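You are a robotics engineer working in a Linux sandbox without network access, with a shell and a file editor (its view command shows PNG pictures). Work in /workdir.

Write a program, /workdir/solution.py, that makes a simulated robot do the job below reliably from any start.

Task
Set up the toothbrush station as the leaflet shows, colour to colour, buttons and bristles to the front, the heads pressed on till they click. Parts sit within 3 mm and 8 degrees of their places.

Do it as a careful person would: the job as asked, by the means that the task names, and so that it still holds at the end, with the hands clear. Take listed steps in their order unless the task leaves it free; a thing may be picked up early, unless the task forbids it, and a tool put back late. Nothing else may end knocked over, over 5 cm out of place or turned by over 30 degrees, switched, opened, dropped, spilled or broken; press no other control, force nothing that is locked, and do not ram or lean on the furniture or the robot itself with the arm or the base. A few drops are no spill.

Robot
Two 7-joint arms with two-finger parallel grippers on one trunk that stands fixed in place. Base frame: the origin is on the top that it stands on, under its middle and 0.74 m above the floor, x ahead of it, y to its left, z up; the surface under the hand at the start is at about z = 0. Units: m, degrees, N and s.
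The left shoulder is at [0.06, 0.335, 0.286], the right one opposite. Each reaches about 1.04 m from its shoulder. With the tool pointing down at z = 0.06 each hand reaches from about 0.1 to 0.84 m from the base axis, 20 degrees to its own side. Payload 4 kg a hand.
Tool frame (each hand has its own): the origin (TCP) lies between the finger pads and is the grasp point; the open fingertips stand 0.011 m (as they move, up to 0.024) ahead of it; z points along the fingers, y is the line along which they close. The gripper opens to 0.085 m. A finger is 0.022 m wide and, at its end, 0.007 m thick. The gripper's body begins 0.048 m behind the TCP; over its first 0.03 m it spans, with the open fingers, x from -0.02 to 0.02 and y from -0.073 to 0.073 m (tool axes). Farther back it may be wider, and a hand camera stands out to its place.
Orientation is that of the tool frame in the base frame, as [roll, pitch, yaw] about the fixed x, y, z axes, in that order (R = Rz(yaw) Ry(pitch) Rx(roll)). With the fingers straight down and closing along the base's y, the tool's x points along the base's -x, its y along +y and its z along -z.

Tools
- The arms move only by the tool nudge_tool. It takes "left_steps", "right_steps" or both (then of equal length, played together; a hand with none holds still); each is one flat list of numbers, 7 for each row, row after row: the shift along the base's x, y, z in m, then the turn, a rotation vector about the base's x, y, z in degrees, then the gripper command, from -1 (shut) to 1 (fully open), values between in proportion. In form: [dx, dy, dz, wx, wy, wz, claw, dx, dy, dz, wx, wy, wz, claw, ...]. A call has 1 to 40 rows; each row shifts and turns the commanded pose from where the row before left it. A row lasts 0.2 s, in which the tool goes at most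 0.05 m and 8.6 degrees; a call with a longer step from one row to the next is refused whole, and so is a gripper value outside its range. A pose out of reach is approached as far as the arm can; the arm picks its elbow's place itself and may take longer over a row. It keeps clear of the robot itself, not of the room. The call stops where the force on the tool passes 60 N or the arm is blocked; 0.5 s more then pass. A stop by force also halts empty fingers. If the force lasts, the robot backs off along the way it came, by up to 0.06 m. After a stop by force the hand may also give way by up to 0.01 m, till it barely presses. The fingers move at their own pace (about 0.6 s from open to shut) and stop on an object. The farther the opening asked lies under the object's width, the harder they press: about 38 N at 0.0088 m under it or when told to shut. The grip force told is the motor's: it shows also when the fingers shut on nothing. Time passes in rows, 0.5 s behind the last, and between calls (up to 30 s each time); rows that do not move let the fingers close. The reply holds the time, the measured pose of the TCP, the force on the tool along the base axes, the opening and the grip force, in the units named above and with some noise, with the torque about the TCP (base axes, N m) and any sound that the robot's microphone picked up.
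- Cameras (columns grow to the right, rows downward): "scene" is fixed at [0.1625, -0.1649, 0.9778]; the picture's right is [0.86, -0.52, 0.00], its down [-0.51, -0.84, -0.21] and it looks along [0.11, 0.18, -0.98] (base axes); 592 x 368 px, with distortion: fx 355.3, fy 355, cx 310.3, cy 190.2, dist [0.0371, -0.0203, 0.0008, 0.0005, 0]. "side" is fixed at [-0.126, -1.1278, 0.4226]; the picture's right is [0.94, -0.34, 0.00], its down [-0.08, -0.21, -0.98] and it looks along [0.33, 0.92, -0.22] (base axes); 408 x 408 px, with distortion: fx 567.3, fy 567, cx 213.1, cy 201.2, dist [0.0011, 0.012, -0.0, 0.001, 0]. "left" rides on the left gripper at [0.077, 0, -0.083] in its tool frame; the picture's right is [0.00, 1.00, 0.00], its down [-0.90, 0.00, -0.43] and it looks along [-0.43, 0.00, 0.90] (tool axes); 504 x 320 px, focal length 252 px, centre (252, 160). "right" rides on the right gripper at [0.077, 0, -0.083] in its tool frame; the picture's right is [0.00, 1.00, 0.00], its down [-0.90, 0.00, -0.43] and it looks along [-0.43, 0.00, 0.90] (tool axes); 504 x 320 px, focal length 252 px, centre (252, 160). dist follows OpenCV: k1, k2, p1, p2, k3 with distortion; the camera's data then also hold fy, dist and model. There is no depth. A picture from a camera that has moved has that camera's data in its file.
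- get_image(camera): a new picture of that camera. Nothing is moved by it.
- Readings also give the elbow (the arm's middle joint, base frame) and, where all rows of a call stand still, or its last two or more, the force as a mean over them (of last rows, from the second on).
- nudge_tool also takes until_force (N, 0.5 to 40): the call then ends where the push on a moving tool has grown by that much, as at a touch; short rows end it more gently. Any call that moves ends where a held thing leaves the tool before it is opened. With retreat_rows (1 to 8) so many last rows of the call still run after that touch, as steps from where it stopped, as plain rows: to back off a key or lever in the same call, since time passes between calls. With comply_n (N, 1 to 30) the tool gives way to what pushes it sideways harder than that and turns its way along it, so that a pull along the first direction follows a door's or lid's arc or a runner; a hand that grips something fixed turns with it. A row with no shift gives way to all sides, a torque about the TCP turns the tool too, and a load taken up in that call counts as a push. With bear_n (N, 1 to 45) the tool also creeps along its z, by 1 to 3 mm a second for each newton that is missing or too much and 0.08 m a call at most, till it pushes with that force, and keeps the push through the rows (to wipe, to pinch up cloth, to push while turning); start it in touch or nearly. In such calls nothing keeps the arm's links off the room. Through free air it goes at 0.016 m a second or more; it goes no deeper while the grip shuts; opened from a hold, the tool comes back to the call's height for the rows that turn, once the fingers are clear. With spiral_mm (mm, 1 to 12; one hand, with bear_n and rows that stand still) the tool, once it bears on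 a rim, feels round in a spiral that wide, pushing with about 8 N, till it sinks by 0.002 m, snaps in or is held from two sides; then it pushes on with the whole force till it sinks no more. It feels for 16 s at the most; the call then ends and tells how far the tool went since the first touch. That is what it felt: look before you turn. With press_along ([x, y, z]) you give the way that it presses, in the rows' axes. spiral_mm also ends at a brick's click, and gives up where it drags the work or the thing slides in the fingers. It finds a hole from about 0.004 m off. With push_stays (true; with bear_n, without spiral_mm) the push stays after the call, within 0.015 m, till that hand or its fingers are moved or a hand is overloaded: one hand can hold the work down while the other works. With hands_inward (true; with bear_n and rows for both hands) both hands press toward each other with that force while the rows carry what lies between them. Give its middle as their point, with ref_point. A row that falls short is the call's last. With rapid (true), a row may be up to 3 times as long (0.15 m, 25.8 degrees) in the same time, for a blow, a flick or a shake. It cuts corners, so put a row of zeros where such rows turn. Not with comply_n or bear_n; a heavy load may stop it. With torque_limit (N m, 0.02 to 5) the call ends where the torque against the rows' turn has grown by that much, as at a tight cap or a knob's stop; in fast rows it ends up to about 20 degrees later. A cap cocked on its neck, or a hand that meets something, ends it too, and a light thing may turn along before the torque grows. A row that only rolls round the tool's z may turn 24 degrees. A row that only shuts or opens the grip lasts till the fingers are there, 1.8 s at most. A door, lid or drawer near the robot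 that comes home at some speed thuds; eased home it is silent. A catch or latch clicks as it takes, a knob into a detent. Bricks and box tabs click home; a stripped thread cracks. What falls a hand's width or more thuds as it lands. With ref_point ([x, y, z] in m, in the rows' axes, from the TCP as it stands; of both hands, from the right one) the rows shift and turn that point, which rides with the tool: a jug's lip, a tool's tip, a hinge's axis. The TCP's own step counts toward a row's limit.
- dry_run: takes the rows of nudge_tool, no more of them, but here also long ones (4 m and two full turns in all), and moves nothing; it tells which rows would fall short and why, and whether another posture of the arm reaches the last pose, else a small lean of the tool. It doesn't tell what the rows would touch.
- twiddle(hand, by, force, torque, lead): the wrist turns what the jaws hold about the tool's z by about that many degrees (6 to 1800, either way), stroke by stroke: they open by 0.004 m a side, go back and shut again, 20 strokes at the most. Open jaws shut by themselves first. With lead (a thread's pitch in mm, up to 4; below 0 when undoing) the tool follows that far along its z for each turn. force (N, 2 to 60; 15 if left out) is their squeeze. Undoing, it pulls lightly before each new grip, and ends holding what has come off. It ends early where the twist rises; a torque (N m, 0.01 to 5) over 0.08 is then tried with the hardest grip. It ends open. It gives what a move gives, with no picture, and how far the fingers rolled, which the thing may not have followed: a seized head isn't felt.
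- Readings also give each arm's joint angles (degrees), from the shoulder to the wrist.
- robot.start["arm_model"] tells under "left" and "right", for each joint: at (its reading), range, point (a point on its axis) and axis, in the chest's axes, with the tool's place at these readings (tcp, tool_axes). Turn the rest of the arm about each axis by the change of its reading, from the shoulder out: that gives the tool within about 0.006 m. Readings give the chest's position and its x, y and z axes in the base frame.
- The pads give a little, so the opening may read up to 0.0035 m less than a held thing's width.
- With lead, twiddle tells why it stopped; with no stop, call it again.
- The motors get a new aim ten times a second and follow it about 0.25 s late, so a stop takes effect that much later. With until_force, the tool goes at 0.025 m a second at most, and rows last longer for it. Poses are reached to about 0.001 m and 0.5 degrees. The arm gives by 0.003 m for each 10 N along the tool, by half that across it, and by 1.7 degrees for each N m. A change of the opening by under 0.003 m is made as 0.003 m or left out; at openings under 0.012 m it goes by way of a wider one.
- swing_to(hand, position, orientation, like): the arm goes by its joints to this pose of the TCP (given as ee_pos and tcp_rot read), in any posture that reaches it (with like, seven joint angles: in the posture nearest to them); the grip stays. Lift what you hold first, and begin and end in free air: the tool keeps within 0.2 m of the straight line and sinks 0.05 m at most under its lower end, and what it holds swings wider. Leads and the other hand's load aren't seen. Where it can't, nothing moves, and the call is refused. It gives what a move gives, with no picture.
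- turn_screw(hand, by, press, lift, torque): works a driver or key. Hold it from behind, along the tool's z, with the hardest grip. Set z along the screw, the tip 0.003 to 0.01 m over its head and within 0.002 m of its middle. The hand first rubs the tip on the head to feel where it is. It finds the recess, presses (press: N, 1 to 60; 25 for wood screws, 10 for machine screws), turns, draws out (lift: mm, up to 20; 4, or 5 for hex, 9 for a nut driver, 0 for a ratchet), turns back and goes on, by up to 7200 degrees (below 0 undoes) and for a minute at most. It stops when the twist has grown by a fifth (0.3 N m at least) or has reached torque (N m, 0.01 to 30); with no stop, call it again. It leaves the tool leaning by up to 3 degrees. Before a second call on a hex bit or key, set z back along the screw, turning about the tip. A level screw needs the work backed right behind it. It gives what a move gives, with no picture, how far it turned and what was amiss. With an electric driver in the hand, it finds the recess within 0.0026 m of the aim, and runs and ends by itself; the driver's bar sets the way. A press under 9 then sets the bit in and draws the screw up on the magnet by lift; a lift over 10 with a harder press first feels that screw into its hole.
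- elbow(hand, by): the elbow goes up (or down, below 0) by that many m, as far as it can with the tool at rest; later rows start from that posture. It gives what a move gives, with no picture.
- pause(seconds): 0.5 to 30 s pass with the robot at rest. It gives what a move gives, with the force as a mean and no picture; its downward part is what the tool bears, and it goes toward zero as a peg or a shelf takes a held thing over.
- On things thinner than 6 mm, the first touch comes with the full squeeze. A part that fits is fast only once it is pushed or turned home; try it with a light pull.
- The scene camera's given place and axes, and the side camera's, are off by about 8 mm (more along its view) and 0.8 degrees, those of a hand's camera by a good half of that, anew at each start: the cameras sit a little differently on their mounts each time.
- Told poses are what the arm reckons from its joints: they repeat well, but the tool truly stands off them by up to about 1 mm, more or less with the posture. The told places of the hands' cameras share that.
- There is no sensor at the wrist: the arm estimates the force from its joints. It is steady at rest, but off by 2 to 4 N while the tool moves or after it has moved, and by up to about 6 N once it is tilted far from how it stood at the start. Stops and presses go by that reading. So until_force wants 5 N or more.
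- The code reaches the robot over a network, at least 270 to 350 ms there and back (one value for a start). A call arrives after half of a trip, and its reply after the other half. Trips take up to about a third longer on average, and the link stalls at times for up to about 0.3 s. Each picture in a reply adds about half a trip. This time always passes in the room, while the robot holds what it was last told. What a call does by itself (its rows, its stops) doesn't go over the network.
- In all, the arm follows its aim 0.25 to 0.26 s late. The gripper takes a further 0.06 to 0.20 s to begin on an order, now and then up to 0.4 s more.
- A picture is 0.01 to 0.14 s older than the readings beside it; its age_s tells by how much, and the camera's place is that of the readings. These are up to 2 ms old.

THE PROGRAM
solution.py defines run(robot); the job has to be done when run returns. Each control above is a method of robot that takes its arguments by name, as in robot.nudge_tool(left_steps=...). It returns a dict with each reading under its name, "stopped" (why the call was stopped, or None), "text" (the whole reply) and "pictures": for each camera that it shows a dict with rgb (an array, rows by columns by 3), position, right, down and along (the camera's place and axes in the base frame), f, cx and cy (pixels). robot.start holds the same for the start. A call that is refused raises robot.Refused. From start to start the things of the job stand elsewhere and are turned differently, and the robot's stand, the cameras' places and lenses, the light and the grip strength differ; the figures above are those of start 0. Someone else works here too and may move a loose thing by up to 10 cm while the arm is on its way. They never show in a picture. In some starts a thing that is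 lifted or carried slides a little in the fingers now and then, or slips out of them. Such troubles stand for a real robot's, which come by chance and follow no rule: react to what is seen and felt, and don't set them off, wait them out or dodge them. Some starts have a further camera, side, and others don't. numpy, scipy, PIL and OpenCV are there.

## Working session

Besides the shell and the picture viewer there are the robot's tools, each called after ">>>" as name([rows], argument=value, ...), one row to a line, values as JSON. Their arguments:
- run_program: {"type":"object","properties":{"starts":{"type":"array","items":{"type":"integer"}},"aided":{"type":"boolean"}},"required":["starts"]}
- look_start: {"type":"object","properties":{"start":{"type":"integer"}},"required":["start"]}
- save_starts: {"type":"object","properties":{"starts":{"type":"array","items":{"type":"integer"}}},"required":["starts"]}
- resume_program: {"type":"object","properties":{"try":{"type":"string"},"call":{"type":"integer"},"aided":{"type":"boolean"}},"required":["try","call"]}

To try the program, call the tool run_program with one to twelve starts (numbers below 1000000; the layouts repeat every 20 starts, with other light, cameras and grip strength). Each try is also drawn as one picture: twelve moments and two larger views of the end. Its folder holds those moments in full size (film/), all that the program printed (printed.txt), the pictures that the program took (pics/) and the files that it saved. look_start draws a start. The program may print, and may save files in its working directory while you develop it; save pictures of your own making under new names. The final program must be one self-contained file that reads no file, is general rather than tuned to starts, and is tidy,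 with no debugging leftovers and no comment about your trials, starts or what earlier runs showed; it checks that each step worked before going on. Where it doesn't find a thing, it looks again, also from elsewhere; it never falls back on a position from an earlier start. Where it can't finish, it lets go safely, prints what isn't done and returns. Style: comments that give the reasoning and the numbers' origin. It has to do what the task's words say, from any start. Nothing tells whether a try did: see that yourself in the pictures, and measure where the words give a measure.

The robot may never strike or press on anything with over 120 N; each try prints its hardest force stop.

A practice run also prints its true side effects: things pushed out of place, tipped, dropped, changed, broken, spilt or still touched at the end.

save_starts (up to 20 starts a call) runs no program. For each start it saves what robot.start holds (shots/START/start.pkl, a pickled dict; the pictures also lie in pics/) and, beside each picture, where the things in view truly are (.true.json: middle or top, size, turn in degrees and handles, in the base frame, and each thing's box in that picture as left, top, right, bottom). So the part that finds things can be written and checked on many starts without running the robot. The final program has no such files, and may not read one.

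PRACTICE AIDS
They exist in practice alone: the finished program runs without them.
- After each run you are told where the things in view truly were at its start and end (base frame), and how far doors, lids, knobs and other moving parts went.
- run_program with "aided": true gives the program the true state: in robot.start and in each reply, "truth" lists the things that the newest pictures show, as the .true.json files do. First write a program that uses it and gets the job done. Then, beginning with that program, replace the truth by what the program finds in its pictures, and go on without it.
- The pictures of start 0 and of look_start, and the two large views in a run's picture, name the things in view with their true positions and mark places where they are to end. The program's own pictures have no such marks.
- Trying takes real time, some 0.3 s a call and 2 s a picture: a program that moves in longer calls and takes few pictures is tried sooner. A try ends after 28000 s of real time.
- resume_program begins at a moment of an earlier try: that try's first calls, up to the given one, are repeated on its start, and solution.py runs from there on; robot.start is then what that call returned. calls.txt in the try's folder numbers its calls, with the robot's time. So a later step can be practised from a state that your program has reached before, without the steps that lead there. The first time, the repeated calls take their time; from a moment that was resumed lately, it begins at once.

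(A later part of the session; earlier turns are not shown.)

View /workdir/dev/m.png

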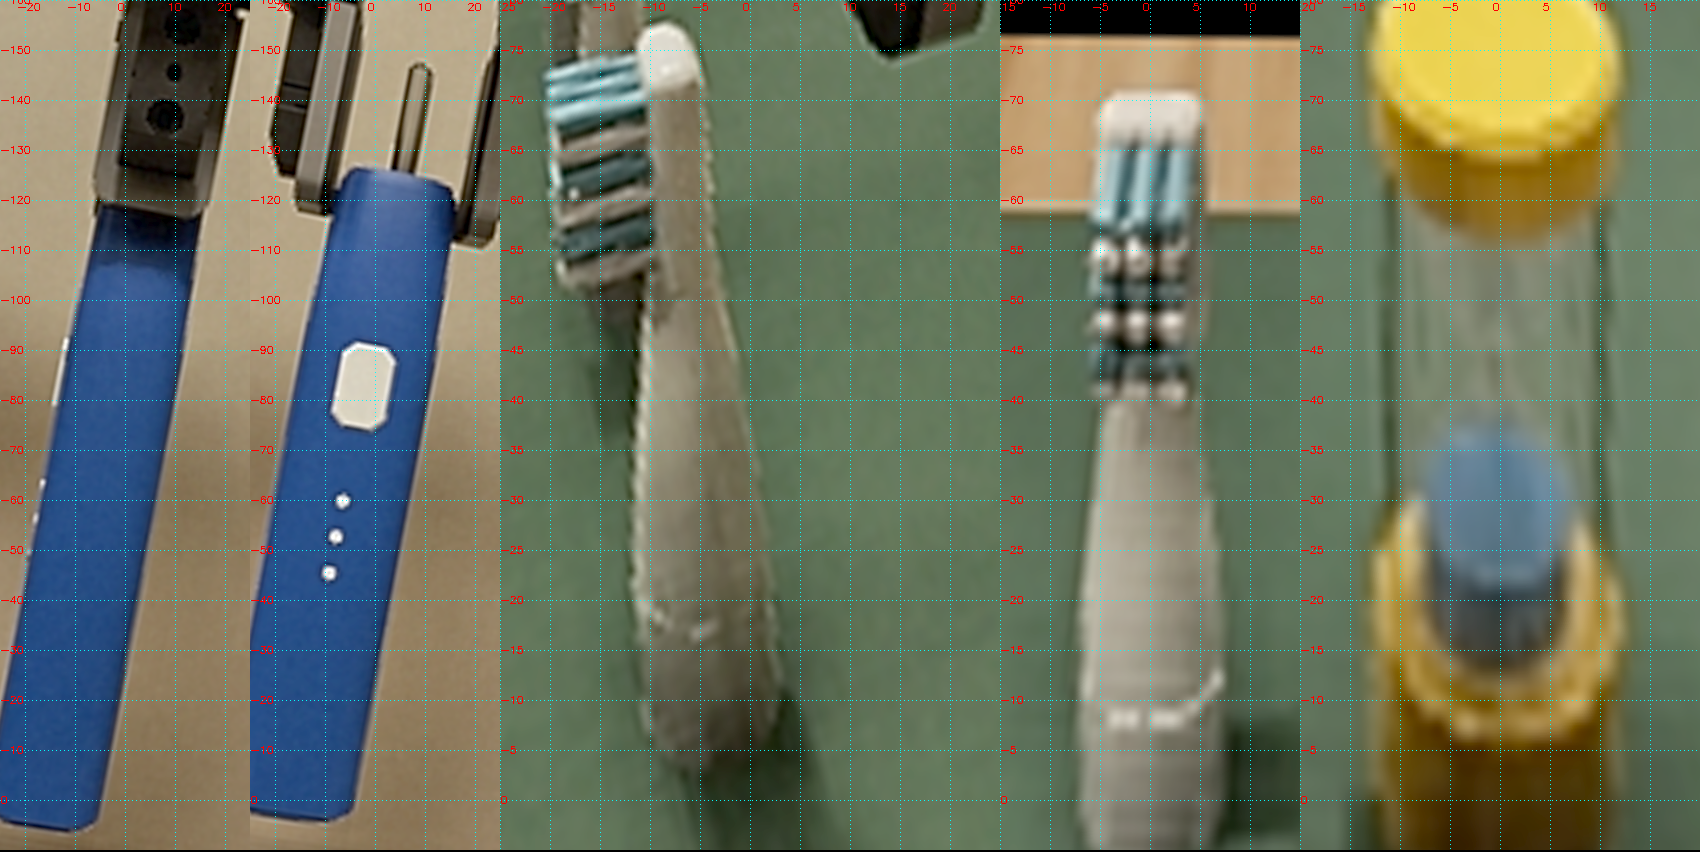

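```bash
cd /workdir; ls; ls dev runs; cat dev/base.py; cat dev/geo.py; cat dev/ba.py
```

```text
dev
pics
runs
shots
solution.py
start0
dev:
ba.py
ba13.py
base.py
corr0.npy
corr13.npy
e1.py
e2.py
e3.py
e4.py
e5.py
e6.py
e7.py
geo.py
m.png
m0.png
m1.png
m2.png
m3.png
mont.py
pp.sh
tr.py
tr.txt

runs:
002_start1
003_start0
004_start0
005_start0
006_start1
007_start12
008_start13
008_start15
008_start16
008_start32
008_start4
008_start9
009_start13
010_start13
import numpy as np, cv2
from scipy.spatial.transform import Rotation as Rot
DOWN=np.array([[-1.,0,0],[0,1,0],[0,0,-1]])
def Rz(d): return Rot.from_euler('z',d,degrees=True).as_matrix()
def Ry(d): return Rot.from_euler('y',d,degrees=True).as_matrix()
def Rx(d): return Rot.from_euler('x',d,degrees=True).as_matrix()
class B:
    def __init__(s,robot):
        s.r=robot; s.last=robot.start; s.p={}; s.R={}; s.g={}
        for h in('left','right'):
            s.sync(h); s.g[h]=min(1,robot.start[h+'_opening']/0.085*2-1)
            if robot.start[h+'_finger_force']>5: s.g[h]=-1
    def sync(s,h):
        s.p[h]=np.array(s.last[h+'_ee_pos'],float); s.R[h]=Rot.from_euler('xyz',s.last[h+'_tcp_rot'],degrees=True).as_matrix()
    def rows(s,h,p,R,g,step=.045,ang=8):
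        d=np.array(p)-s.p[h]; w=Rot.from_matrix(R@s.R[h].T).as_rotvec(degrees=True)
        n=int(max(1,np.ceil(np.linalg.norm(d)/step),np.ceil(np.linalg.norm(w)/ang)))
        return [list(d/n)+list(w/n)+[g]]*n
    def go(s,h,p=None,R=None,g=None,step=.045,hold=0,**k):
        p=s.p[h] if p is None else np.array(p,float); R=s.R[h] if R is None else R
        if g is not None: s.g[h]=g
        rows=s.rows(h,p,R,s.g[h],step)+[[0]*6+[s.g[h]]]*hold
        while rows:
            s.last=s.r.nudge_tool(**{h+'_steps':[float(x) for r in rows[:40] for x in r]},**k); rows=rows[40:]
            if s.last['stopped']: break
        s.p[h]=p; s.R[h]=R
        L=s.last
        print(h,'->',np.round(p,4),'got',L[h+'_ee_pos'],L[h+'_tcp_rot'],'F',L[h+'_force'],'M',L[h+'_moment'],'op',L[h+'_opening'],L[h+'_finger_force'],'t',L['clock'],[l for l in L['text'].split('\n') if not l.startswith(('left_','right_','chest','clock','hardest','stops so')) and 'joints allow' not in l] or '')
        if L['stopped']: s.sync(h)
        return L
    def pic(s,c):
        s.last=s.r.get_image(camera=c); return s.last['pictures'][c]
def cam_pose(c,R):
    "TCP position for camera position c"
    return np.array(c)-R@np.array([.077,0,-.083])
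def rpy(R): return [float(x) for x in Rot.from_matrix(R).as_euler('xyz',degrees=True)]
def swing(b,h,p,R,like=None):
    k={} if like is None else {'like':like}
    b.last=b.r.swing_to(hand=h,position=[float(x) for x in p],orientation=rpy(R),**k); b.p[h]=np.array(p,float); b.R[h]=R
    L=b.last; print('swing',h,L[h+'_ee_pos'],L[h+'_tcp_rot'],L[h+'_joint angles'],L['stopped'],L['clock'])
def dry(b,h,p,R):
    d=np.array(p)-b.p[h]; w=Rot.from_matrix(R@b.R[h].T).as_rotvec(degrees=True)
    return b.r.dry_run(**{h+'_steps':[float(x) for x in list(d)+list(w)+[b.g[h]]]})

def claw(w): return w/0.085*2-1
def tr(b,name,near=None):
    c=[t for t in b.last.get('truth',[]) if name in t['name']]
    if near is not None: c.sort(key=lambda t:np.linalg.norm(np.array(t['centre'])-near))
    return c[0] if c else None
def show(b,name):
    print('   TRUE',[(t['name'],t['centre'],t['yaw'],t['tilt']) for t in b.last.get('truth',[]) if name in t['name']])
_f=open('log.txt','w')
def print(*a):
    _f.write(' '.join(str(x) for x in a)+'\n'); _f.flush()
import numpy as np, cv2, json, glob
from scipy.spatial.transform import Rotation as Rot
from scipy.optimize import least_squares
from scipy.ndimage import map_coordinates
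def load(f):
    d=json.load(open(f[:-4]+'.json')); d={k:(np.array(v) if isinstance(v,list) else v) for k,v in d.items()}
    d['rgb']=cv2.imread(f)[...,::-1].copy(); return d
class Cam:
    def __init__(s,pic,corr=np.zeros(6)):
        R=np.array([pic['right'],pic['down'],pic['along']]).T
        u,_,vt=np.linalg.svd(R); R=u@vt
        s.p=pic['position']+R@corr[:3]; s.R=R@Rot.from_rotvec(corr[3:6]).as_matrix()
        s.f=pic['f']*(1+(corr[6] if len(corr)>6 else 0)); s.c=np.array([pic['cx'],pic['cy']])-.5; s.rgb=pic.get('rgb')
    def proj(s,P):
        q=(np.asarray(P)-s.p)@s.R; return q[...,:2]/q[...,2:]*s.f+s.c
    def ray(s,uv):
        uv=np.asarray(uv,float); q=np.concatenate([(uv-s.c)/s.f,np.ones(uv.shape[:-1]+(1,))],-1); return q@s.R.T
    def plane(s,uv,z):
        d=s.ray(uv); return s.p+d*((z-s.p[2])/d[...,2:])
def ortho(cam,x0,x1,y0,y1,z,res):
    xs=np.arange(x1,x0,-res); ys=np.arange(y1,y0,-res)
    X,Y=np.meshgrid(xs,ys,indexing='ij'); uv=cam.proj(np.stack([X,Y,0*X+z],-1)).astype(np.float32)
    return cv2.remap(cam.rgb,uv[...,0],uv[...,1],cv2.INTER_CUBIC)
def section(cam,o,a,b,ar,br,res,gamma=1,grid=.01):
    "plane o+a*s+b*t; columns s, rows t (downwards)"
    s=np.arange(ar[0],ar[1],res); t=np.arange(br[0],br[1],res); S,T=np.meshgrid(s,t)
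    uv=cam.proj(np.array(o)+S[...,None]*np.array(a)+T[...,None]*np.array(b)).astype(np.float32)
    im=cv2.remap(cam.rgb,uv[...,0],uv[...,1],cv2.INTER_CUBIC); im=(255*(im/255.)**gamma).astype(np.uint8)
    for v in np.arange(np.ceil(ar[0]/grid)*grid,ar[1],grid):
        k=int(round((v-ar[0])/res)); 
        if k<im.shape[1]: im[::4,k]=(0,255,255); cv2.putText(im,str(int(round(v*1e3))),(k-8,10),0,.35,(255,0,0),1)
    for v in np.arange(np.ceil(br[0]/grid)*grid,br[1],grid):
        k=int(round((v-br[0])/res)); 
        if k<im.shape[0]: im[k,::4]=(0,255,255); cv2.putText(im,str(int(round(v*1e3))),(0,k+3),0,.35,(255,0,0),1)
    return im
import sys; sys.path.insert(0,'/workdir/dev')
from geo import *
fs=sorted(glob.glob('/workdir/runs/004_start0/pics/*.png'))[4:20]
pics=[load(f) for f in fs]; hs=[0 if 'right' in f else 1 for f in fs]
# x: 0-6 corr r, 7-13 corr l, 14 x,15 y,16 z,17 yaw,18 pitch,19 hx,20 hy
x=np.zeros(21); x[14:]=[.3,-.053,.033,0,.05,.017,.019]
S=[]
for k in(-1,0,1):
    for t in np.linspace(-.75,.75,9):
        S+= [(k,1,t,1,0),(k,-1,t,-1,0),(k,t,1,0,1),(k,t,-1,0,-1)]
S=np.array(S)
def pts(x):
    P=np.stack([S[:,1]*x[19],S[:,0]*x[18]+S[:,2]*x[20],0*S[:,0]],1); R=Rot.from_euler('z',x[17]).as_matrix()
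    N=np.stack([S[:,3],S[:,4],0*S[:,0]],1)
    return P@R.T+x[14:17],N@R.T
for rng in(12,8,4,3,2,2):
    obs=[]
    P,N=pts(x)
    for p,h in zip(pics,hs):
        c=Cam(p,x[7*h:7*h+7]); uv=c.proj(P); T=c.proj(P+np.cross(N,[0,0,1])*1e-3)-uv; n=np.stack([T[:,1],-T[:,0]],1); n/=np.linalg.norm(n,axis=1)[:,None]
        n*=np.sign(((c.proj(P+N*1e-3)-uv)*n).sum(1))[:,None]
        im=p['rgb'].astype(float); F=im.min(2)/(im.max(2)+5)*0+im.min(2)-.7*im.max(2)
        t=np.arange(-rng-1,rng+1.01,.25); q=uv[:,None]+n[:,None]*t[None,:,None]
        v=map_coordinates(F,[q[...,1],q[...,0]],order=1); g=v[:,6:]-v[:,:-6]; tt=t[3:-3]
        i=g.argmax(1); w=np.clip(g-.6*g.max(1)[:,None],0,None)*(abs(tt[None]-tt[i][:,None])<1.6); d=(w*tt).sum(1)/(w.sum(1)+1e-9)
        ok=g.max(1)>25
        obs.append((ok,uv+n*d[:,None],n))
    def res(x):
        P,_=pts(x); return np.concatenate([((Cam(p,x[7*h:7*h+7]).proj(P)-q)*n).sum(1)[ok] for p,h,(ok,q,n) in zip(pics,hs,obs)])
    r=least_squares(res,x,loss='cauchy',f_scale=max(.4,rng/4),x_scale=1e-3); x=r.x
    print(rng,np.median(abs(r.fun)),np.round(x*1e3,2))
P,_=pts(x)
for f,p,h,(ok,q,n) in zip(fs,pics,hs,obs):
    e=((Cam(p,x[7*h:7*h+7]).proj(P)-q)*n).sum(1); s=np.linalg.lstsq(n[ok],e[ok],rcond=None)[0]; print(f[-13:],ok.sum(),np.round(s,2),np.round(np.median(abs(e-n@s)[ok]),2))
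np.save('/workdir/dev/corr0.npy',x)
o=[ortho(Cam(pics[i],x[7*hs[i]:7*hs[i]+7]),.245,.355,-.19,.05,.033,.0002) for i in (0,5)]
cv2.imwrite('/workdir/dev/m.png',np.vstack(o)[...,::-1])
np.set_printoptions(suppress=True,linewidth=200)
def mk(free):
    def full(y):
        z=x0.copy(); z[free]=y; return z
    def res(y):
        z=full(y); P,_=pts(z); out=[]
        for p,h,(ok,q,n) in zip(pics,hs,obs):
            c=Cam(p,z[7*h:7*h+7]); u=(c.proj(P)-c.c)/c.f; u=u*(1+z[23+h]*(u**2).sum(1))[:,None]*c.f+c.c
            out.append((((u-q)*n).sum(1)+z[21+h])[ok])
        return np.concatenate(out)
    r=least_squares(res,x0[free],loss='cauchy',f_scale=.3,x_scale=1e-3); z=full(r.x); print(np.median(abs(r.fun)).round(3),r.cost.round(1),np.round(z*1e3,2)); return z
x0=np.r_[x,0,0,0,0]; x0[[6,13]]=0
A=list(range(25))
mk([i for i in A if i not in(6,13,23,24)]); mk([i for i in A if i not in(23,24)]); mk([i for i in A if i not in(6,13)]); mk(A)
```

```bash
cd /workdir; cat dev/mont.py; cat dev/pp.sh; head -c 3000 dev/tr.txt; ls shots/0 shots/0/pics; cat shots/0/pics/*scene*.true.json | head -c 1500
```

```text
import sys,cv2,numpy as np
def mont(files,out,cols=3,scale=1,flip=True):
    ims=[]
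    for f in files:
        im=cv2.imread(f)
        if flip and ('left' in f.split('/')[-1] or 'right' in f.split('/')[-1]): im=im[::-1,::-1]
        im=cv2.resize(im,None,fx=scale,fy=scale,interpolation=cv2.INTER_CUBIC)
        cv2.putText(im,f.split('/')[-1][:-4],(3,14),0,.5,(255,255,0),1)
        ims.append(im)
    H=max(i.shape[0] for i in ims);W=max(i.shape[1] for i in ims)
    rows=(len(ims)+cols-1)//cols
    M=np.zeros((rows*H,cols*W,3),np.uint8)
    for k,i in enumerate(ims): M[k//cols*H:k//cols*H+i.shape[0],k%cols*W:k%cols*W+i.shape[1]]=i
    cv2.imwrite(out,M)
if __name__=='__main__':
    mont(sys.argv[3:],'/workdir/dev/m.png',int(sys.argv[1]),float(sys.argv[2]))
#!/bin/bash
sed -E "s/ M \[[^]]*\]//; s/sonic brush //g; s/ brush / /g; s/ \[-?1(80\.0|79\.[0-9]), -?0\.[0-9], -?1(80\.0|79\.[0-9])\]//g; s/the force on the tool changed by as much as was asked[^\"]*/FORCE/; s/\(left hand\)|\(right hand\)//;s/, \('head', \[0.412[^)]*\)//g" $(ls $1/log.txt $1/*/log.txt 2>/dev/null | head -1) | cut -c1-${2:-300}
--- 0
   blue brush handle [0.37, 0.09, 0.084] [0.027, 0.023, 0.15] -90.0 0 
   blue brush ring [0.153, 0.085, 0.005] [0.019, 0.019, 0.009] -23.0 180 
   green work board [0.31, -0.07, 0.012] [0.66, 0.28, 0.023] -90.0 0 
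   orange brush handle [0.37, 0.22, 0.084] [0.027, 0.023, 0.15] -90.0 0 
   orange brush ring [0.194, -0.071, 0.014] [0.019, 0.019, 0.009] -56.0 0 
   pink brush handle [0.37, 0.155, 0.084] [0.027, 0.023, 0.15] -90.0 0 
   pink brush ring [0.201, -0.131, 0.014] [0.019, 0.019, 0.009] 56.0 0 
   sand timer [0.247, -0.215, 0.047] [0.024, 0.024, 0.076] 74.0 0 
   sonic brush head [0.362, -0.355, 0.044] [0.014, 0.02, 0.07] -90.0 0 
   sonic brush head [0.362, -0.295, 0.044] [0.014, 0.02, 0.07] -90.0 0 
   sonic brush head [0.362, -0.235, 0.044] [0.014, 0.02, 0.07] -90.0 0 
   toothbrush leaflet [0.58, 0.029, 0.133] [0.42, 0.193, 0.265] -87.0 0 
   toothbrush station [0.3, -0.07, 0.021] [0.216, 0.09, 0.024] -90.0 0 
--- 1
   blue brush handle [0.42, 0.19, 0.084] [0.027, 0.023, 0.15] -90.0 0 
   blue brush ring [0.201, 0.287, 0.005] [0.019, 0.019, 0.009] -110.0 0 
   green work board [0.36, 0.03, 0.012] [0.66, 0.28, 0.023] -90.0 0 
   orange brush handle [0.42, 0.32, 0.084] [0.027, 0.023, 0.15] -90.0 0 
   orange brush ring [0.242, 0.192, 0.014] [0.019, 0.019, 0.009] 153.0 0 
   pink brush handle [0.42, 0.255, 0.084] [0.027, 0.023, 0.15] -90.0 0 
   pink brush ring [0.199, 0.186, 0.005] [0.019, 0.019, 0.009] 22.0 0 
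   sand timer [0.243, -0.257, 0.047] [0.024, 0.024, 0.076] -36.0 0 
   sonic brush head [0.412, -0.255, 0.044] [0.014, 0.02, 0.07] -90.0 0 
   sonic brush head [0.412, -0.195, 0.044] [0.014, 0.02, 0.07] -90.0 0 
   sonic brush head [0.412, -0.135, 0.044] [0.014, 0.02, 0.07] -90.0 0 
   toothbrush leaflet [0.631, 0.096, 0.133] [0.42, 0.193, 0.265] -86.0 0 
   toothbrush station [0.35, 0.03, 0.021] [0.216, 0.09, 0.024] -90.0 0 
--- 2
   blue brush handle [0.37, 0.19, 0.084] [0.027, 0.023, 0.15] -90.0 0 
   blue brush ring [0.147, 0.225, 0.005] [0.019, 0.019, 0.009] 173.0 0 
   green work board [0.31, 0.03, 0.012] [0.66, 0.28, 0.023] -90.0 0 
   orange brush handle [0.37, 0.32, 0.084] [0.027, 0.023, 0.15] -90.0 0 
   orange brush ring [0.147, 0.15, 0.005] [0.019, 0.019, 0.009] -23.0 0 
   pink brush handle [0.37, 0.255, 0.084] [0.027, 0.023, 0.15] -90.0 0 
   pink brush ring [0.222, 0.084, 0.014] [0.019, 0.019, 0.009] 47.0 0 
   sand timer [0.126, -0.131, 0.012] [0.024, 0.024, 0.076] 89.0 90 
   sonic brush head [0.362, -0.255, 0.044] [0.014, 0.02, 0.07] -90.0 0 
   sonic brush head [0.362, -0.195, 0.044] [0.014, 0.02, 0.07] -90.0 0 
   sonic brush head [0.362, -0.135, 0.044] [0.014, 0.02, 0.07] -90.0 0 
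   toothbrush leaflet [0.576, 0.059, 0.133] [0.42, 0.193, 0.265] -88.0 0 
   toothbrush station [0.3, 0.03, 0.021] [0.216, 0.09, 0.024] -90.0 0 
--- 3
   blue brush handle [0.32, 0.19, 0.084] [0.027, 0.023, 0.15] -90.0 0 
   blue brush ring [0.098, 0.399, 0.005] [0.019, 0.019, 0.009] -4.0 0 
   green work board [0.26, 0.03, 0.0shots/0:
pics
start.pkl

shots/0/pics:
000_left.json
000_left.png
000_left.true.json
000_right.json
000_right.png
000_right.true.json
000_scene.json
000_scene.png
000_scene.true.json
000_side.json
000_side.png
000_side.true.json
{"time_s": 0.0, "things": [{"name": "blue brush handle", "centre": [0.37, 0.09, 0.084], "size": [0.027, 0.023, 0.15], "yaw": -90.0, "tilt": 0, "foot_top_z": [0.009, 0.159], "box": [320, 126, 331, 151]}, {"name": "blue brush ring", "centre": [0.153, 0.085, 0.005], "size": [0.019, 0.019, 0.009], "yaw": -23.0, "tilt": 180, "foot_top_z": [0.0, 0.009], "box": [257, 183, 263, 189]}, {"name": "orange brush handle", "centre": [0.37, 0.22, 0.084], "size": [0.027, 0.023, 0.15], "yaw": -90.0, "tilt": 0, "foot_top_z": [0.009, 0.159], "box": [296, 84, 306, 114]}, {"name": "orange brush ring", "centre": [0.194, -0.071, 0.014], "size": [0.019, 0.019, 0.009], "yaw": -56.0, "tilt": 0, "foot_top_z": [0.009, 0.018], "box": [298, 222, 304, 230]}, {"name": "pink brush handle", "centre": [0.37, 0.155, 0.084], "size": [0.027, 0.023, 0.15], "yaw": -90.0, "tilt": 0, "foot_top_z": [0.009, 0.159], "box": [309, 105, 319, 132]}, {"name": "pink brush ring", "centre": [0.201, -0.131, 0.014], "size": [0.019, 0.019, 0.009], "yaw": 56.0, "tilt": 0, "foot_top_z": [0.009, 0.018], "box": [311, 240, 318, 247]}, {"name": "sand timer", "centre": [0.247, -0.215, 0.047], "size": [0.024, 0.024, 0.076], "yaw": 74.0, "tilt": 0, "foot_top_z": [0.009, 0.085], "box": [341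, 257, 353, 267]}, {"name": "sonic brush head", "centre": [0.362, -0.235, 0.044], "size": [0.014, 0.02, 0.07], "yaw": -90.0, "tilt": 0, "foot_top_z": [0.009, 0.079], "box": [383, 241, 394, 248]}, {"name": "sonic brush head", "centre": [0.362, -0.295, 0.044
```

```bash
cd /workdir; python3 dev/mont.py 2 1.3 start0/pics/000_scene.png start0/pics/000_side.png start0/pics/000_left.png start0/pics/000_right.png; cat dev/e6.py | head -60; bash dev/pp.sh runs/010_start13 200 | tail -30
```

```text
def run(robot):
    b=B(robot); b.pic('scene')
    S=np.array(tr(b,'station')['centre']); S[2]=0
    Z=lambda p,z: np.array([p[0],p[1],z])
    b.go('left',[.33,.3,.3],DOWN); b.go('right',[.33,-.3,.3],DOWN)
    for h,s in(('right',1),('left',-1)):
        for yaw,z in((15,.12),(-50,.2),(-125,.2),(-195,.12)):
            b.go(h,Z(S,.2)); b.go(h,None,Rz(s*yaw)@DOWN); b.go(h,Z(S,z),hold=2); b.pic(h)
        b.go(h,Z(S,.28)); b.go(h,[.33,-s*.28,.3],Rz(-s*100)@DOWN); b.go(h,None,DOWN)
    def side(h,s,p,d):
        # camera on top, level, looking along s*y
        R=Rx(s*115.5)@Rz(-s*90)@DOWN
        return cam_pose(np.array(p)-[0,s*d,0],R),R
    def view(h,o,s,p,d,z,turns):
        b.go(o,None,Rz(-s*90)@DOWN); q,R=side(o,s,p,d); b.go(o,q-[0,s*.1,0],Rx(s*60)@Rz(-s*90)@DOWN); b.go(o,q-[0,s*.03,0],R); 
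        b.go(h,Z(p,z))
        b.go(o,q,R)
        for t in turns:
            b.go(h,None,Rz(t)@DOWN,hold=2); b.pic(o)
        b.pic(h); b.go(o,q-[0,s*.1,0]); b.go(h,None,DOWN); b.go(o,[.33,-s*.3,.3],Rz(-s*90)@DOWN); b.go(o,None,DOWN)
    p=tr(b,'blue brush h')['centre']
    b.go('left',Z(p,.22),g=claw(.045)); b.go('left',Z(p,.148)); b.go('left',g=-1); b.go('left',Z(p,.42)); show(b,'blue brush h')
    view('left','right',1,[.42,.05,.365],.19,.42,(0,90))
    b.go('left',Z(p,.25)); b.go('left',Z(p,.149)); b.go('left',g=claw(.045)); b.go('left',Z(p,.3)); b.go('left',[.33,.3,.3],g=1)
    p=S+[.0655,-.165,0]
    b.go('right',Z(p,.2),g=claw(.03)); b.go('right',Z(p,.093)); b.go('right',g=-1); b.go('right',Z(p,.42)); show(b,'head')
    view('right','left',-1,[.42,-.1,.365],.175,.42,(0,-90))
    b.go('right',Z(p,.2)); b.go('right',Z(p,.094)); b.go('right',g=claw(.045)); b.go('right',Z(p,.25))
    p=tr(b,'timer')['centre']
    b.go('right',Z(p,.2),g=claw(.05)); b.go('right',Z(p,.102)); b.go('right',g=-1); b.go('right',Z(p,.25)); b.go('right',[.42,-.1,.42]); show(b,'timer')
    view('right','left',-1,[.42,-.1,.365],.175,.42,(0,-90))
    b.go('right',Z(p,.25)); b.go('right',Z(p,.103)); b.go('right',g=1); b.go('right',Z(p,.25))
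    # heads and post in place
    R=Rz(-100)@Ry(-20)@DOWN; b.go('right',[.40,-.1,.2],R); b.go('right',[.385,-.185,.115],R); b.pic('right');  b.go('right',[.35,-.1,.25],R)
    b.go('right',[.3,-.1,.25],Rz(-180)@Ry(-15)@DOWN); b.go('right',[.25,-.03,.2]); b.pic('right')
    b.go('right',[.22,-.1,.2],Rz(-230)@Ry(-10)@DOWN); b.pic('right')
    b.go('right',[.25,.1,.2],Rz(-130)@Ry(-10)@DOWN); b.pic('right')
right -> [ 0.35  -0.152  0.108] got [0.3502, -0.1523, 0.1077] F [-0.8, 0.1, 0.7] op 0.0231 41.5 t 248.1 
right -> [ 0.35  -0.152  0.096] got [0.3499, -0.1532, 0.1024] F [-0.7, -1.1, 0.7] op 0.0231 42.0 t 249.5 ["stopped in row 1 : FORCE"]
PROBE timer (0, 1) 0.1024 [0.35, -0.153, 0.07] 1 0
right -> [ 0.3499 -0.1532  0.108 ] got [0.3498, -0.1523, 0.1077] F [0.3, 1.9, -0.3] op 0.0231 41.6 t 250.6 
right -> [ 0.35  -0.151  0.108] got [0.3499, -0.15, 0.1079] F [0.2, 0.8, 0.7] op 0.0231 41.8 t 251.8 
right -> [ 0.35  -0.151  0.096] got [0.3496, -0.1503, 0.1038] F [-0.1, 0.6, 1.4] op 0.0231 41.8 t 253.2 ["stopped in row 1 : FORCE"]
PROBE timer (0, 2) 0.1038 [0.349, -0.15, 0.071] 1 0
right -> [ 0.3496 -0.1503  0.108 ] got [0.3507, -0.1495, 0.1082] F [0.1, -0.9, 0.9] op 0.0231 42.1 t 254.2 
right -> [ 0.35  -0.15   0.108] got [0.3503, -0.1496, 0.1079] F [0.3, -0.9, 1.0] op 0.0231 41.9 t 255.4 
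right -> [ 0.35  -0.15   0.096] got [0.3499, -0.1498, 0.1041] F [-0.2, 1.4, 0.7] op 0.0231 42.3 t 256.9 ["stopped in row 1 : FORCE"]
PROBE timer (0, 3) 0.1041 [0.35, -0.15, 0.071] 1 0
right -> [ 0.3499 -0.1498  0.108 ] got [0.3507, -0.1492, 0.1076] F [0.9, 1.8, -1.0] op 0.0231 41.7 t 257.9 
right -> [ 0.35  -0.154  0.108] got [0.3505, -0.1535, 0.1073] F [0.5, 1.7, -0.8] op 0.0231 41.3 t 259.1 
right -> [ 0.35  -0.154  0.096] got [0.3504, -0.1536, 0.0958] F [0.4, 0.6, 1.3] op 0.0231 41.7 t 260.4 
PROBE timer (0, -1) 0.0958 [0.35, -0.153, 0.063] 1 0
right -> [ 0.35  -0.154  0.108] got [0.3506, -0.1534, 0.1076] F [-0.4, 1.0, -0.5] op 0.0231 42.3 t 261.4 
right -> [ 0.35  -0.155  0.108] got [0.3509, -0.1544, 0.1077] F [-1.1, 1.0, -1.0] op 0.0231 41.6 t 262.6 
right -> [ 0.35  -0.155  0.096] got [0.3497, -0.1542, 0.096] F [0.8, 1.2, -0.5] op 0.0231 41.3 t 263.9 
PROBE timer (0, -2) 0.096 [0.35, -0.154, 0.063] 1 0
right -> [ 0.35  -0.155  0.108] got [0.3499, -0.1544, 0.1075] F [0.2, -0.6, 1.7] op 0.0231 41.5 t 264.9 
right -> [ 0.35  -0.156  0.108] got [0.3503, -0.1555, 0.1072] F [-1.2, -0.2, 2.2] op 0.0231 41.9 t 266.1 
right -> [ 0.35  -0.156  0.096] got [0.3501, -0.1551, 0.0954] F [-0.8, 0.0, 1.5] op 0.0231 41.7 t 267.4 
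PROBE timer (0, -3) 0.0954 [0.35, -0.155, 0.063] 1 0
right -> [ 0.35  -0.156  0.108] got [0.3507, -0.1552, 0.1077] F [0.2, -0.1, -0.7] op 0.0231 42.1 t 268.4 
right -> [ 0.353 -0.151  0.106] got [0.3531, -0.1507, 0.1051] F [-2.2, -0.7, 0.8] op 0.0231 41.2 t 269.4 
right -> [ 0.353 -0.151  0.106] got [0.355, -0.1535, 0.0881] F [-0.5, -1.4, 1.5] op 0.0231 41.6 t 276.3 ['the right tool went since the first touch: [0.0018, -0.0029, -0.0156]', 'stopped in row 3 : it
SPIRAL {'name': 'sand timer', 'centre': [0.353, -0.153, 0.056], 'size': [0.024, 0.024, 0.076], 'yaw': 147.0, 'tilt': 5, 'foot_top_z': [0.017, 0.095]}
right -> [ 0.355  -0.1535  0.0881] got [0.355, -0.1534, 0.088] F [-0.3, -1.3, 0.7] op 0.0396 0.1 t 277.8 
right -> [ 0.35  -0.153  0.25 ] got [0.3498, -0.1532, 0.2501] F [0.6, -1.9, -0.5] op 0.0396 0.1 t 279.4 
   TRUE [('sand timer', [0.35, -0.153, 0.055], 146.0, 0)]
```

View /workdir/dev/m.png

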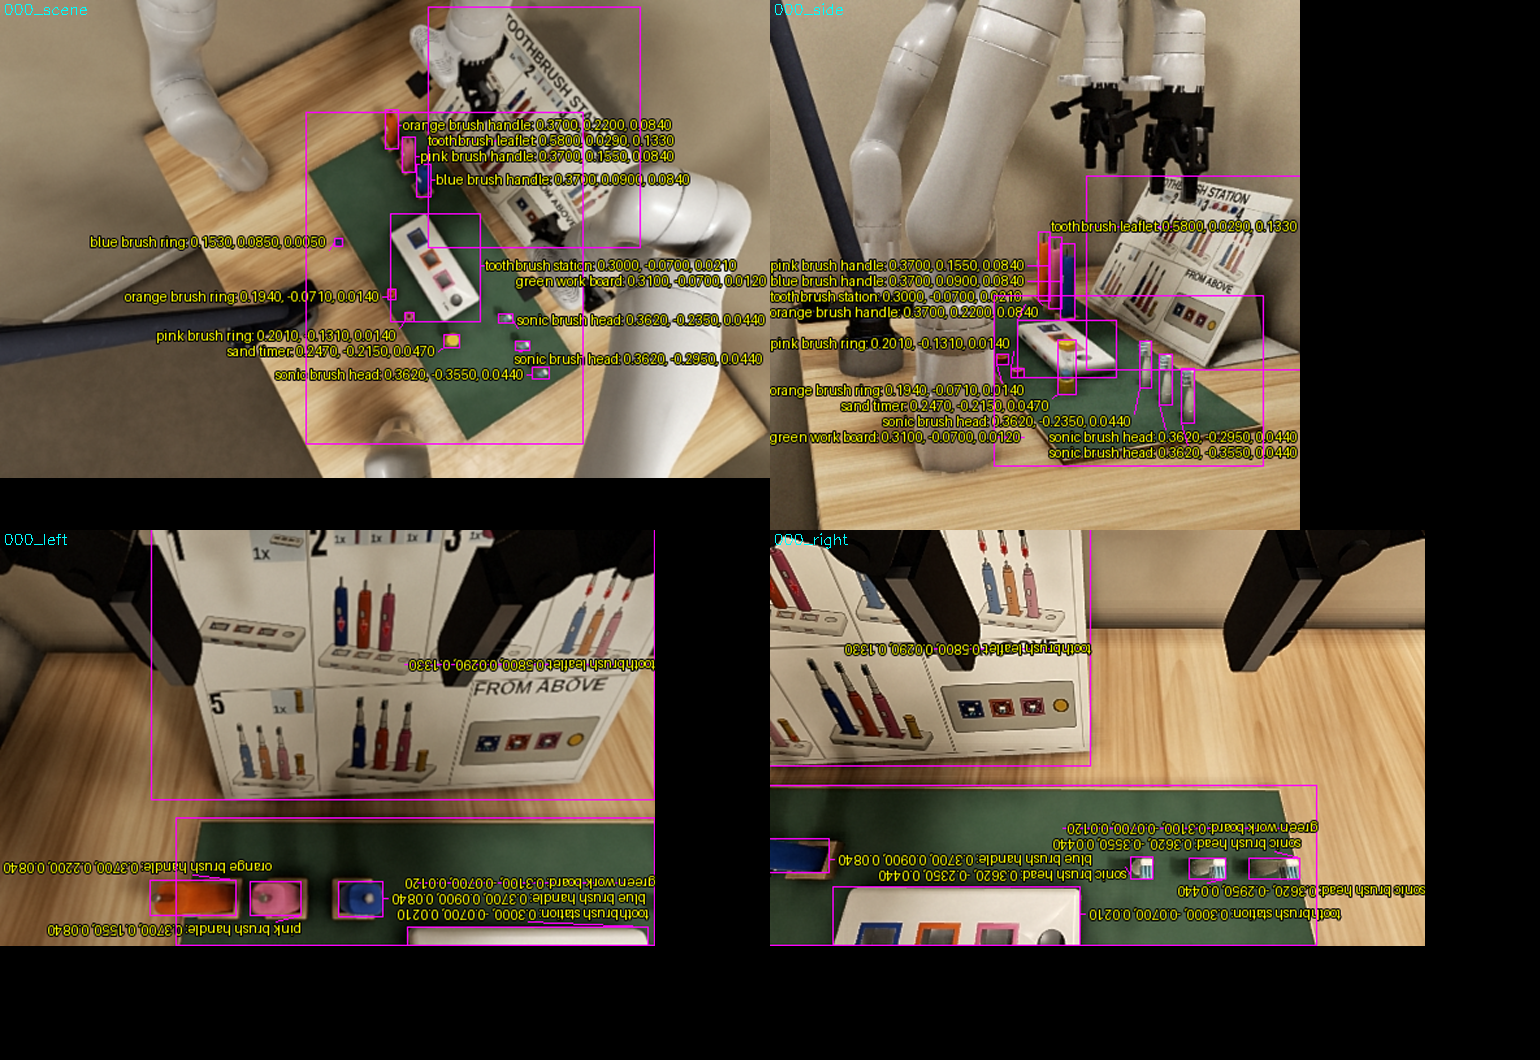

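```bash
cd /workdir; grep -n -i -A1 -B3 spiral runs/010_start13/log.txt | cut -c1-520 | head -12; grep PROBE runs/010_start13/log.txt | head -24 | cut -c1-100; python3 - <<'E'
import cv2,numpy as np
ims=[]
for s in range(20):
    im=cv2.imread(f'shots/{s}/pics/000_scene.png'); im=cv2.resize(im,(395,245),interpolation=cv2.INTER_AREA); cv2.putText(im,str(s),(3,14),0,.5,(255,255,0),1); ims.append(im)
cv2.imwrite('dev/m.png',np.vstack([np.hstack(ims[i*4:i*4+4]) for i in range(5)]))
E
```

```text
61-left -> [ 0.3501 -0.006   0.163 ] got [0.35, -0.0058, 0.1633] [-179.8, -0.1, 179.8] F [-0.9, 0.0, -2.2] M [0.0, 0.11, 0.17] op 0.0268 41.9 t 62.2 
62-left -> [ 0.353 -0.     0.161] got [0.3528, 0.0005, 0.1609] [-179.8, -0.1, 179.8] F [-1.1, -1.2, -0.2] M [0.18, 0.04, 0.16] op 0.0268 42.1 t 63.3 
63-left -> [ 0.353 -0.     0.161] got [0.3499, -0.0015, 0.1435] [179.9, -0.3, -180.0] F [-2.1, 3.1, 1.8] M [-0.33, -0.14, 0.23] op 0.0268 41.7 t 70.1 ['the left tool went since the first touch: [-0.0031, -0.0013, -0.016]', 'stopped in row 3 (left hand): it sank and bears again, or is held from two sides; the commanded pose is now the measured one']
64:SPIRAL  -0.27, -0.03]
65-right_opening: 0.0852
--
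268-right -> [ 0.35  -0.156  0.108] got [0.3507, -0.1552, 0.1077] [179.6, 0.9, -179.9] F [0.2, -0.1, -0.7] M [-0.22, -0.12, -0.24] op 0.0231 42.1 t 268.4 
269-right -> [ 0.353 -0.151  0.106] got [0.3531, -0.1507, 0.1051] [179.6, 0.8, -179.9] F [-2.2, -0.7, 0.8] M [0.0, -0.35, -0.1] op 0.0231 41.2 t 269.4 
270-right -> [ 0.353 -0.151  0.106] got [0.355, -0.1535, 0.0881] [-179.9, -0.2, -179.9] F [-0.5, -1.4, 1.5] M [0.12, -0.01, 0.08] op 0.0231 41.6 t 276.3 ['the right tool went since the first touch: [0.0018, -0.0029, -0.0156]', 'stopped in row 3 (right hand): it sank and bears again, or is held from two sides; the commanded pose is now the measured one']
271:SPIRAL {'name': 'sand timer', 'centre': [0.353, -0.153, 0.056], 'size': [0.024, 0.024, 0.076], 'yaw': 147.0, 'tilt': 5, 'foot_top_z': [0.017, 0.095]}
272-right -> [ 0.355  -0.1535  0.0881] got [0.355, -0.1534, 0.088] [-179.9, -0.2, -179.9] F [-0.3, -1.3, 0.7] M [0.17, -0.01, 0.08] op 0.0396 0.1 t 277.8 
PROBE blue brush h (0, 0) 0.1516 [0.35, -0.002, 0.1] 0 0
PROBE blue brush h (1, 0) 0.1506 [0.351, -0.002, 0.099] 0 0
PROBE blue brush h (2, 0) 0.1597 [0.353, -0.003, 0.108] 0 0
PROBE blue brush h (3, 0) 0.1596 [0.352, -0.002, 0.108] 0 0
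PROBE blue brush h (-1, 0) 0.1585 [0.349, -0.001, 0.107] 0 0
PROBE blue brush h (-2, 0) 0.1598 [0.347, -0.002, 0.108] 0 0
PROBE blue brush h (-3, 0) 0.1594 [0.347, -0.002, 0.108] 0 0
PROBE blue brush h (0, 1) 0.1511 [0.349, -0.001, 0.1] 0 0
PROBE blue brush h (0, 2) 0.1594 [0.349, 0.001, 0.108] 0 0
PROBE blue brush h (0, 3) 0.1595 [0.35, 0.0, 0.108] 0 0
PROBE blue brush h (0, -1) 0.1499 [0.349, -0.003, 0.099] 0 0
PROBE blue brush h (0, -2) 0.1505 [0.349, -0.003, 0.099] 0 0
PROBE blue brush h (0, -3) 0.1594 [0.35, -0.006, 0.108] 0 0
PROBE blue brush r (0, 0) 0.1832 [0.35, -0.003, 0.163] 0 0
PROBE blue brush r (1, 0) 0.1832 [0.351, -0.002, 0.162] 0 1
PROBE blue brush r (2, 0) 0.1831 [0.352, -0.002, 0.162] 0 1
PROBE blue brush r (3, 0) 0.1857 [0.353, -0.002, 0.165] 0 1
PROBE blue brush r (-1, 0) 0.1892 [0.35, -0.003, 0.168] 0 0
PROBE blue brush r (-2, 0) 0.183 [0.349, -0.002, 0.162] 0 0
PROBE blue brush r (-3, 0) 0.1827 [0.347, -0.001, 0.164] 0 1
PROBE blue brush r (0, 1) 0.1833 [0.35, -0.001, 0.165] 0 0
PROBE blue brush r (0, 2) 0.1834 [0.351, 0.0, 0.165] 0 1
PROBE blue brush r (0, 3) 0.1828 [0.35, 0.001, 0.164] 0 1
PROBE blue brush r (0, -1) 0.1827 [0.35, -0.003, 0.164] 0 0
```

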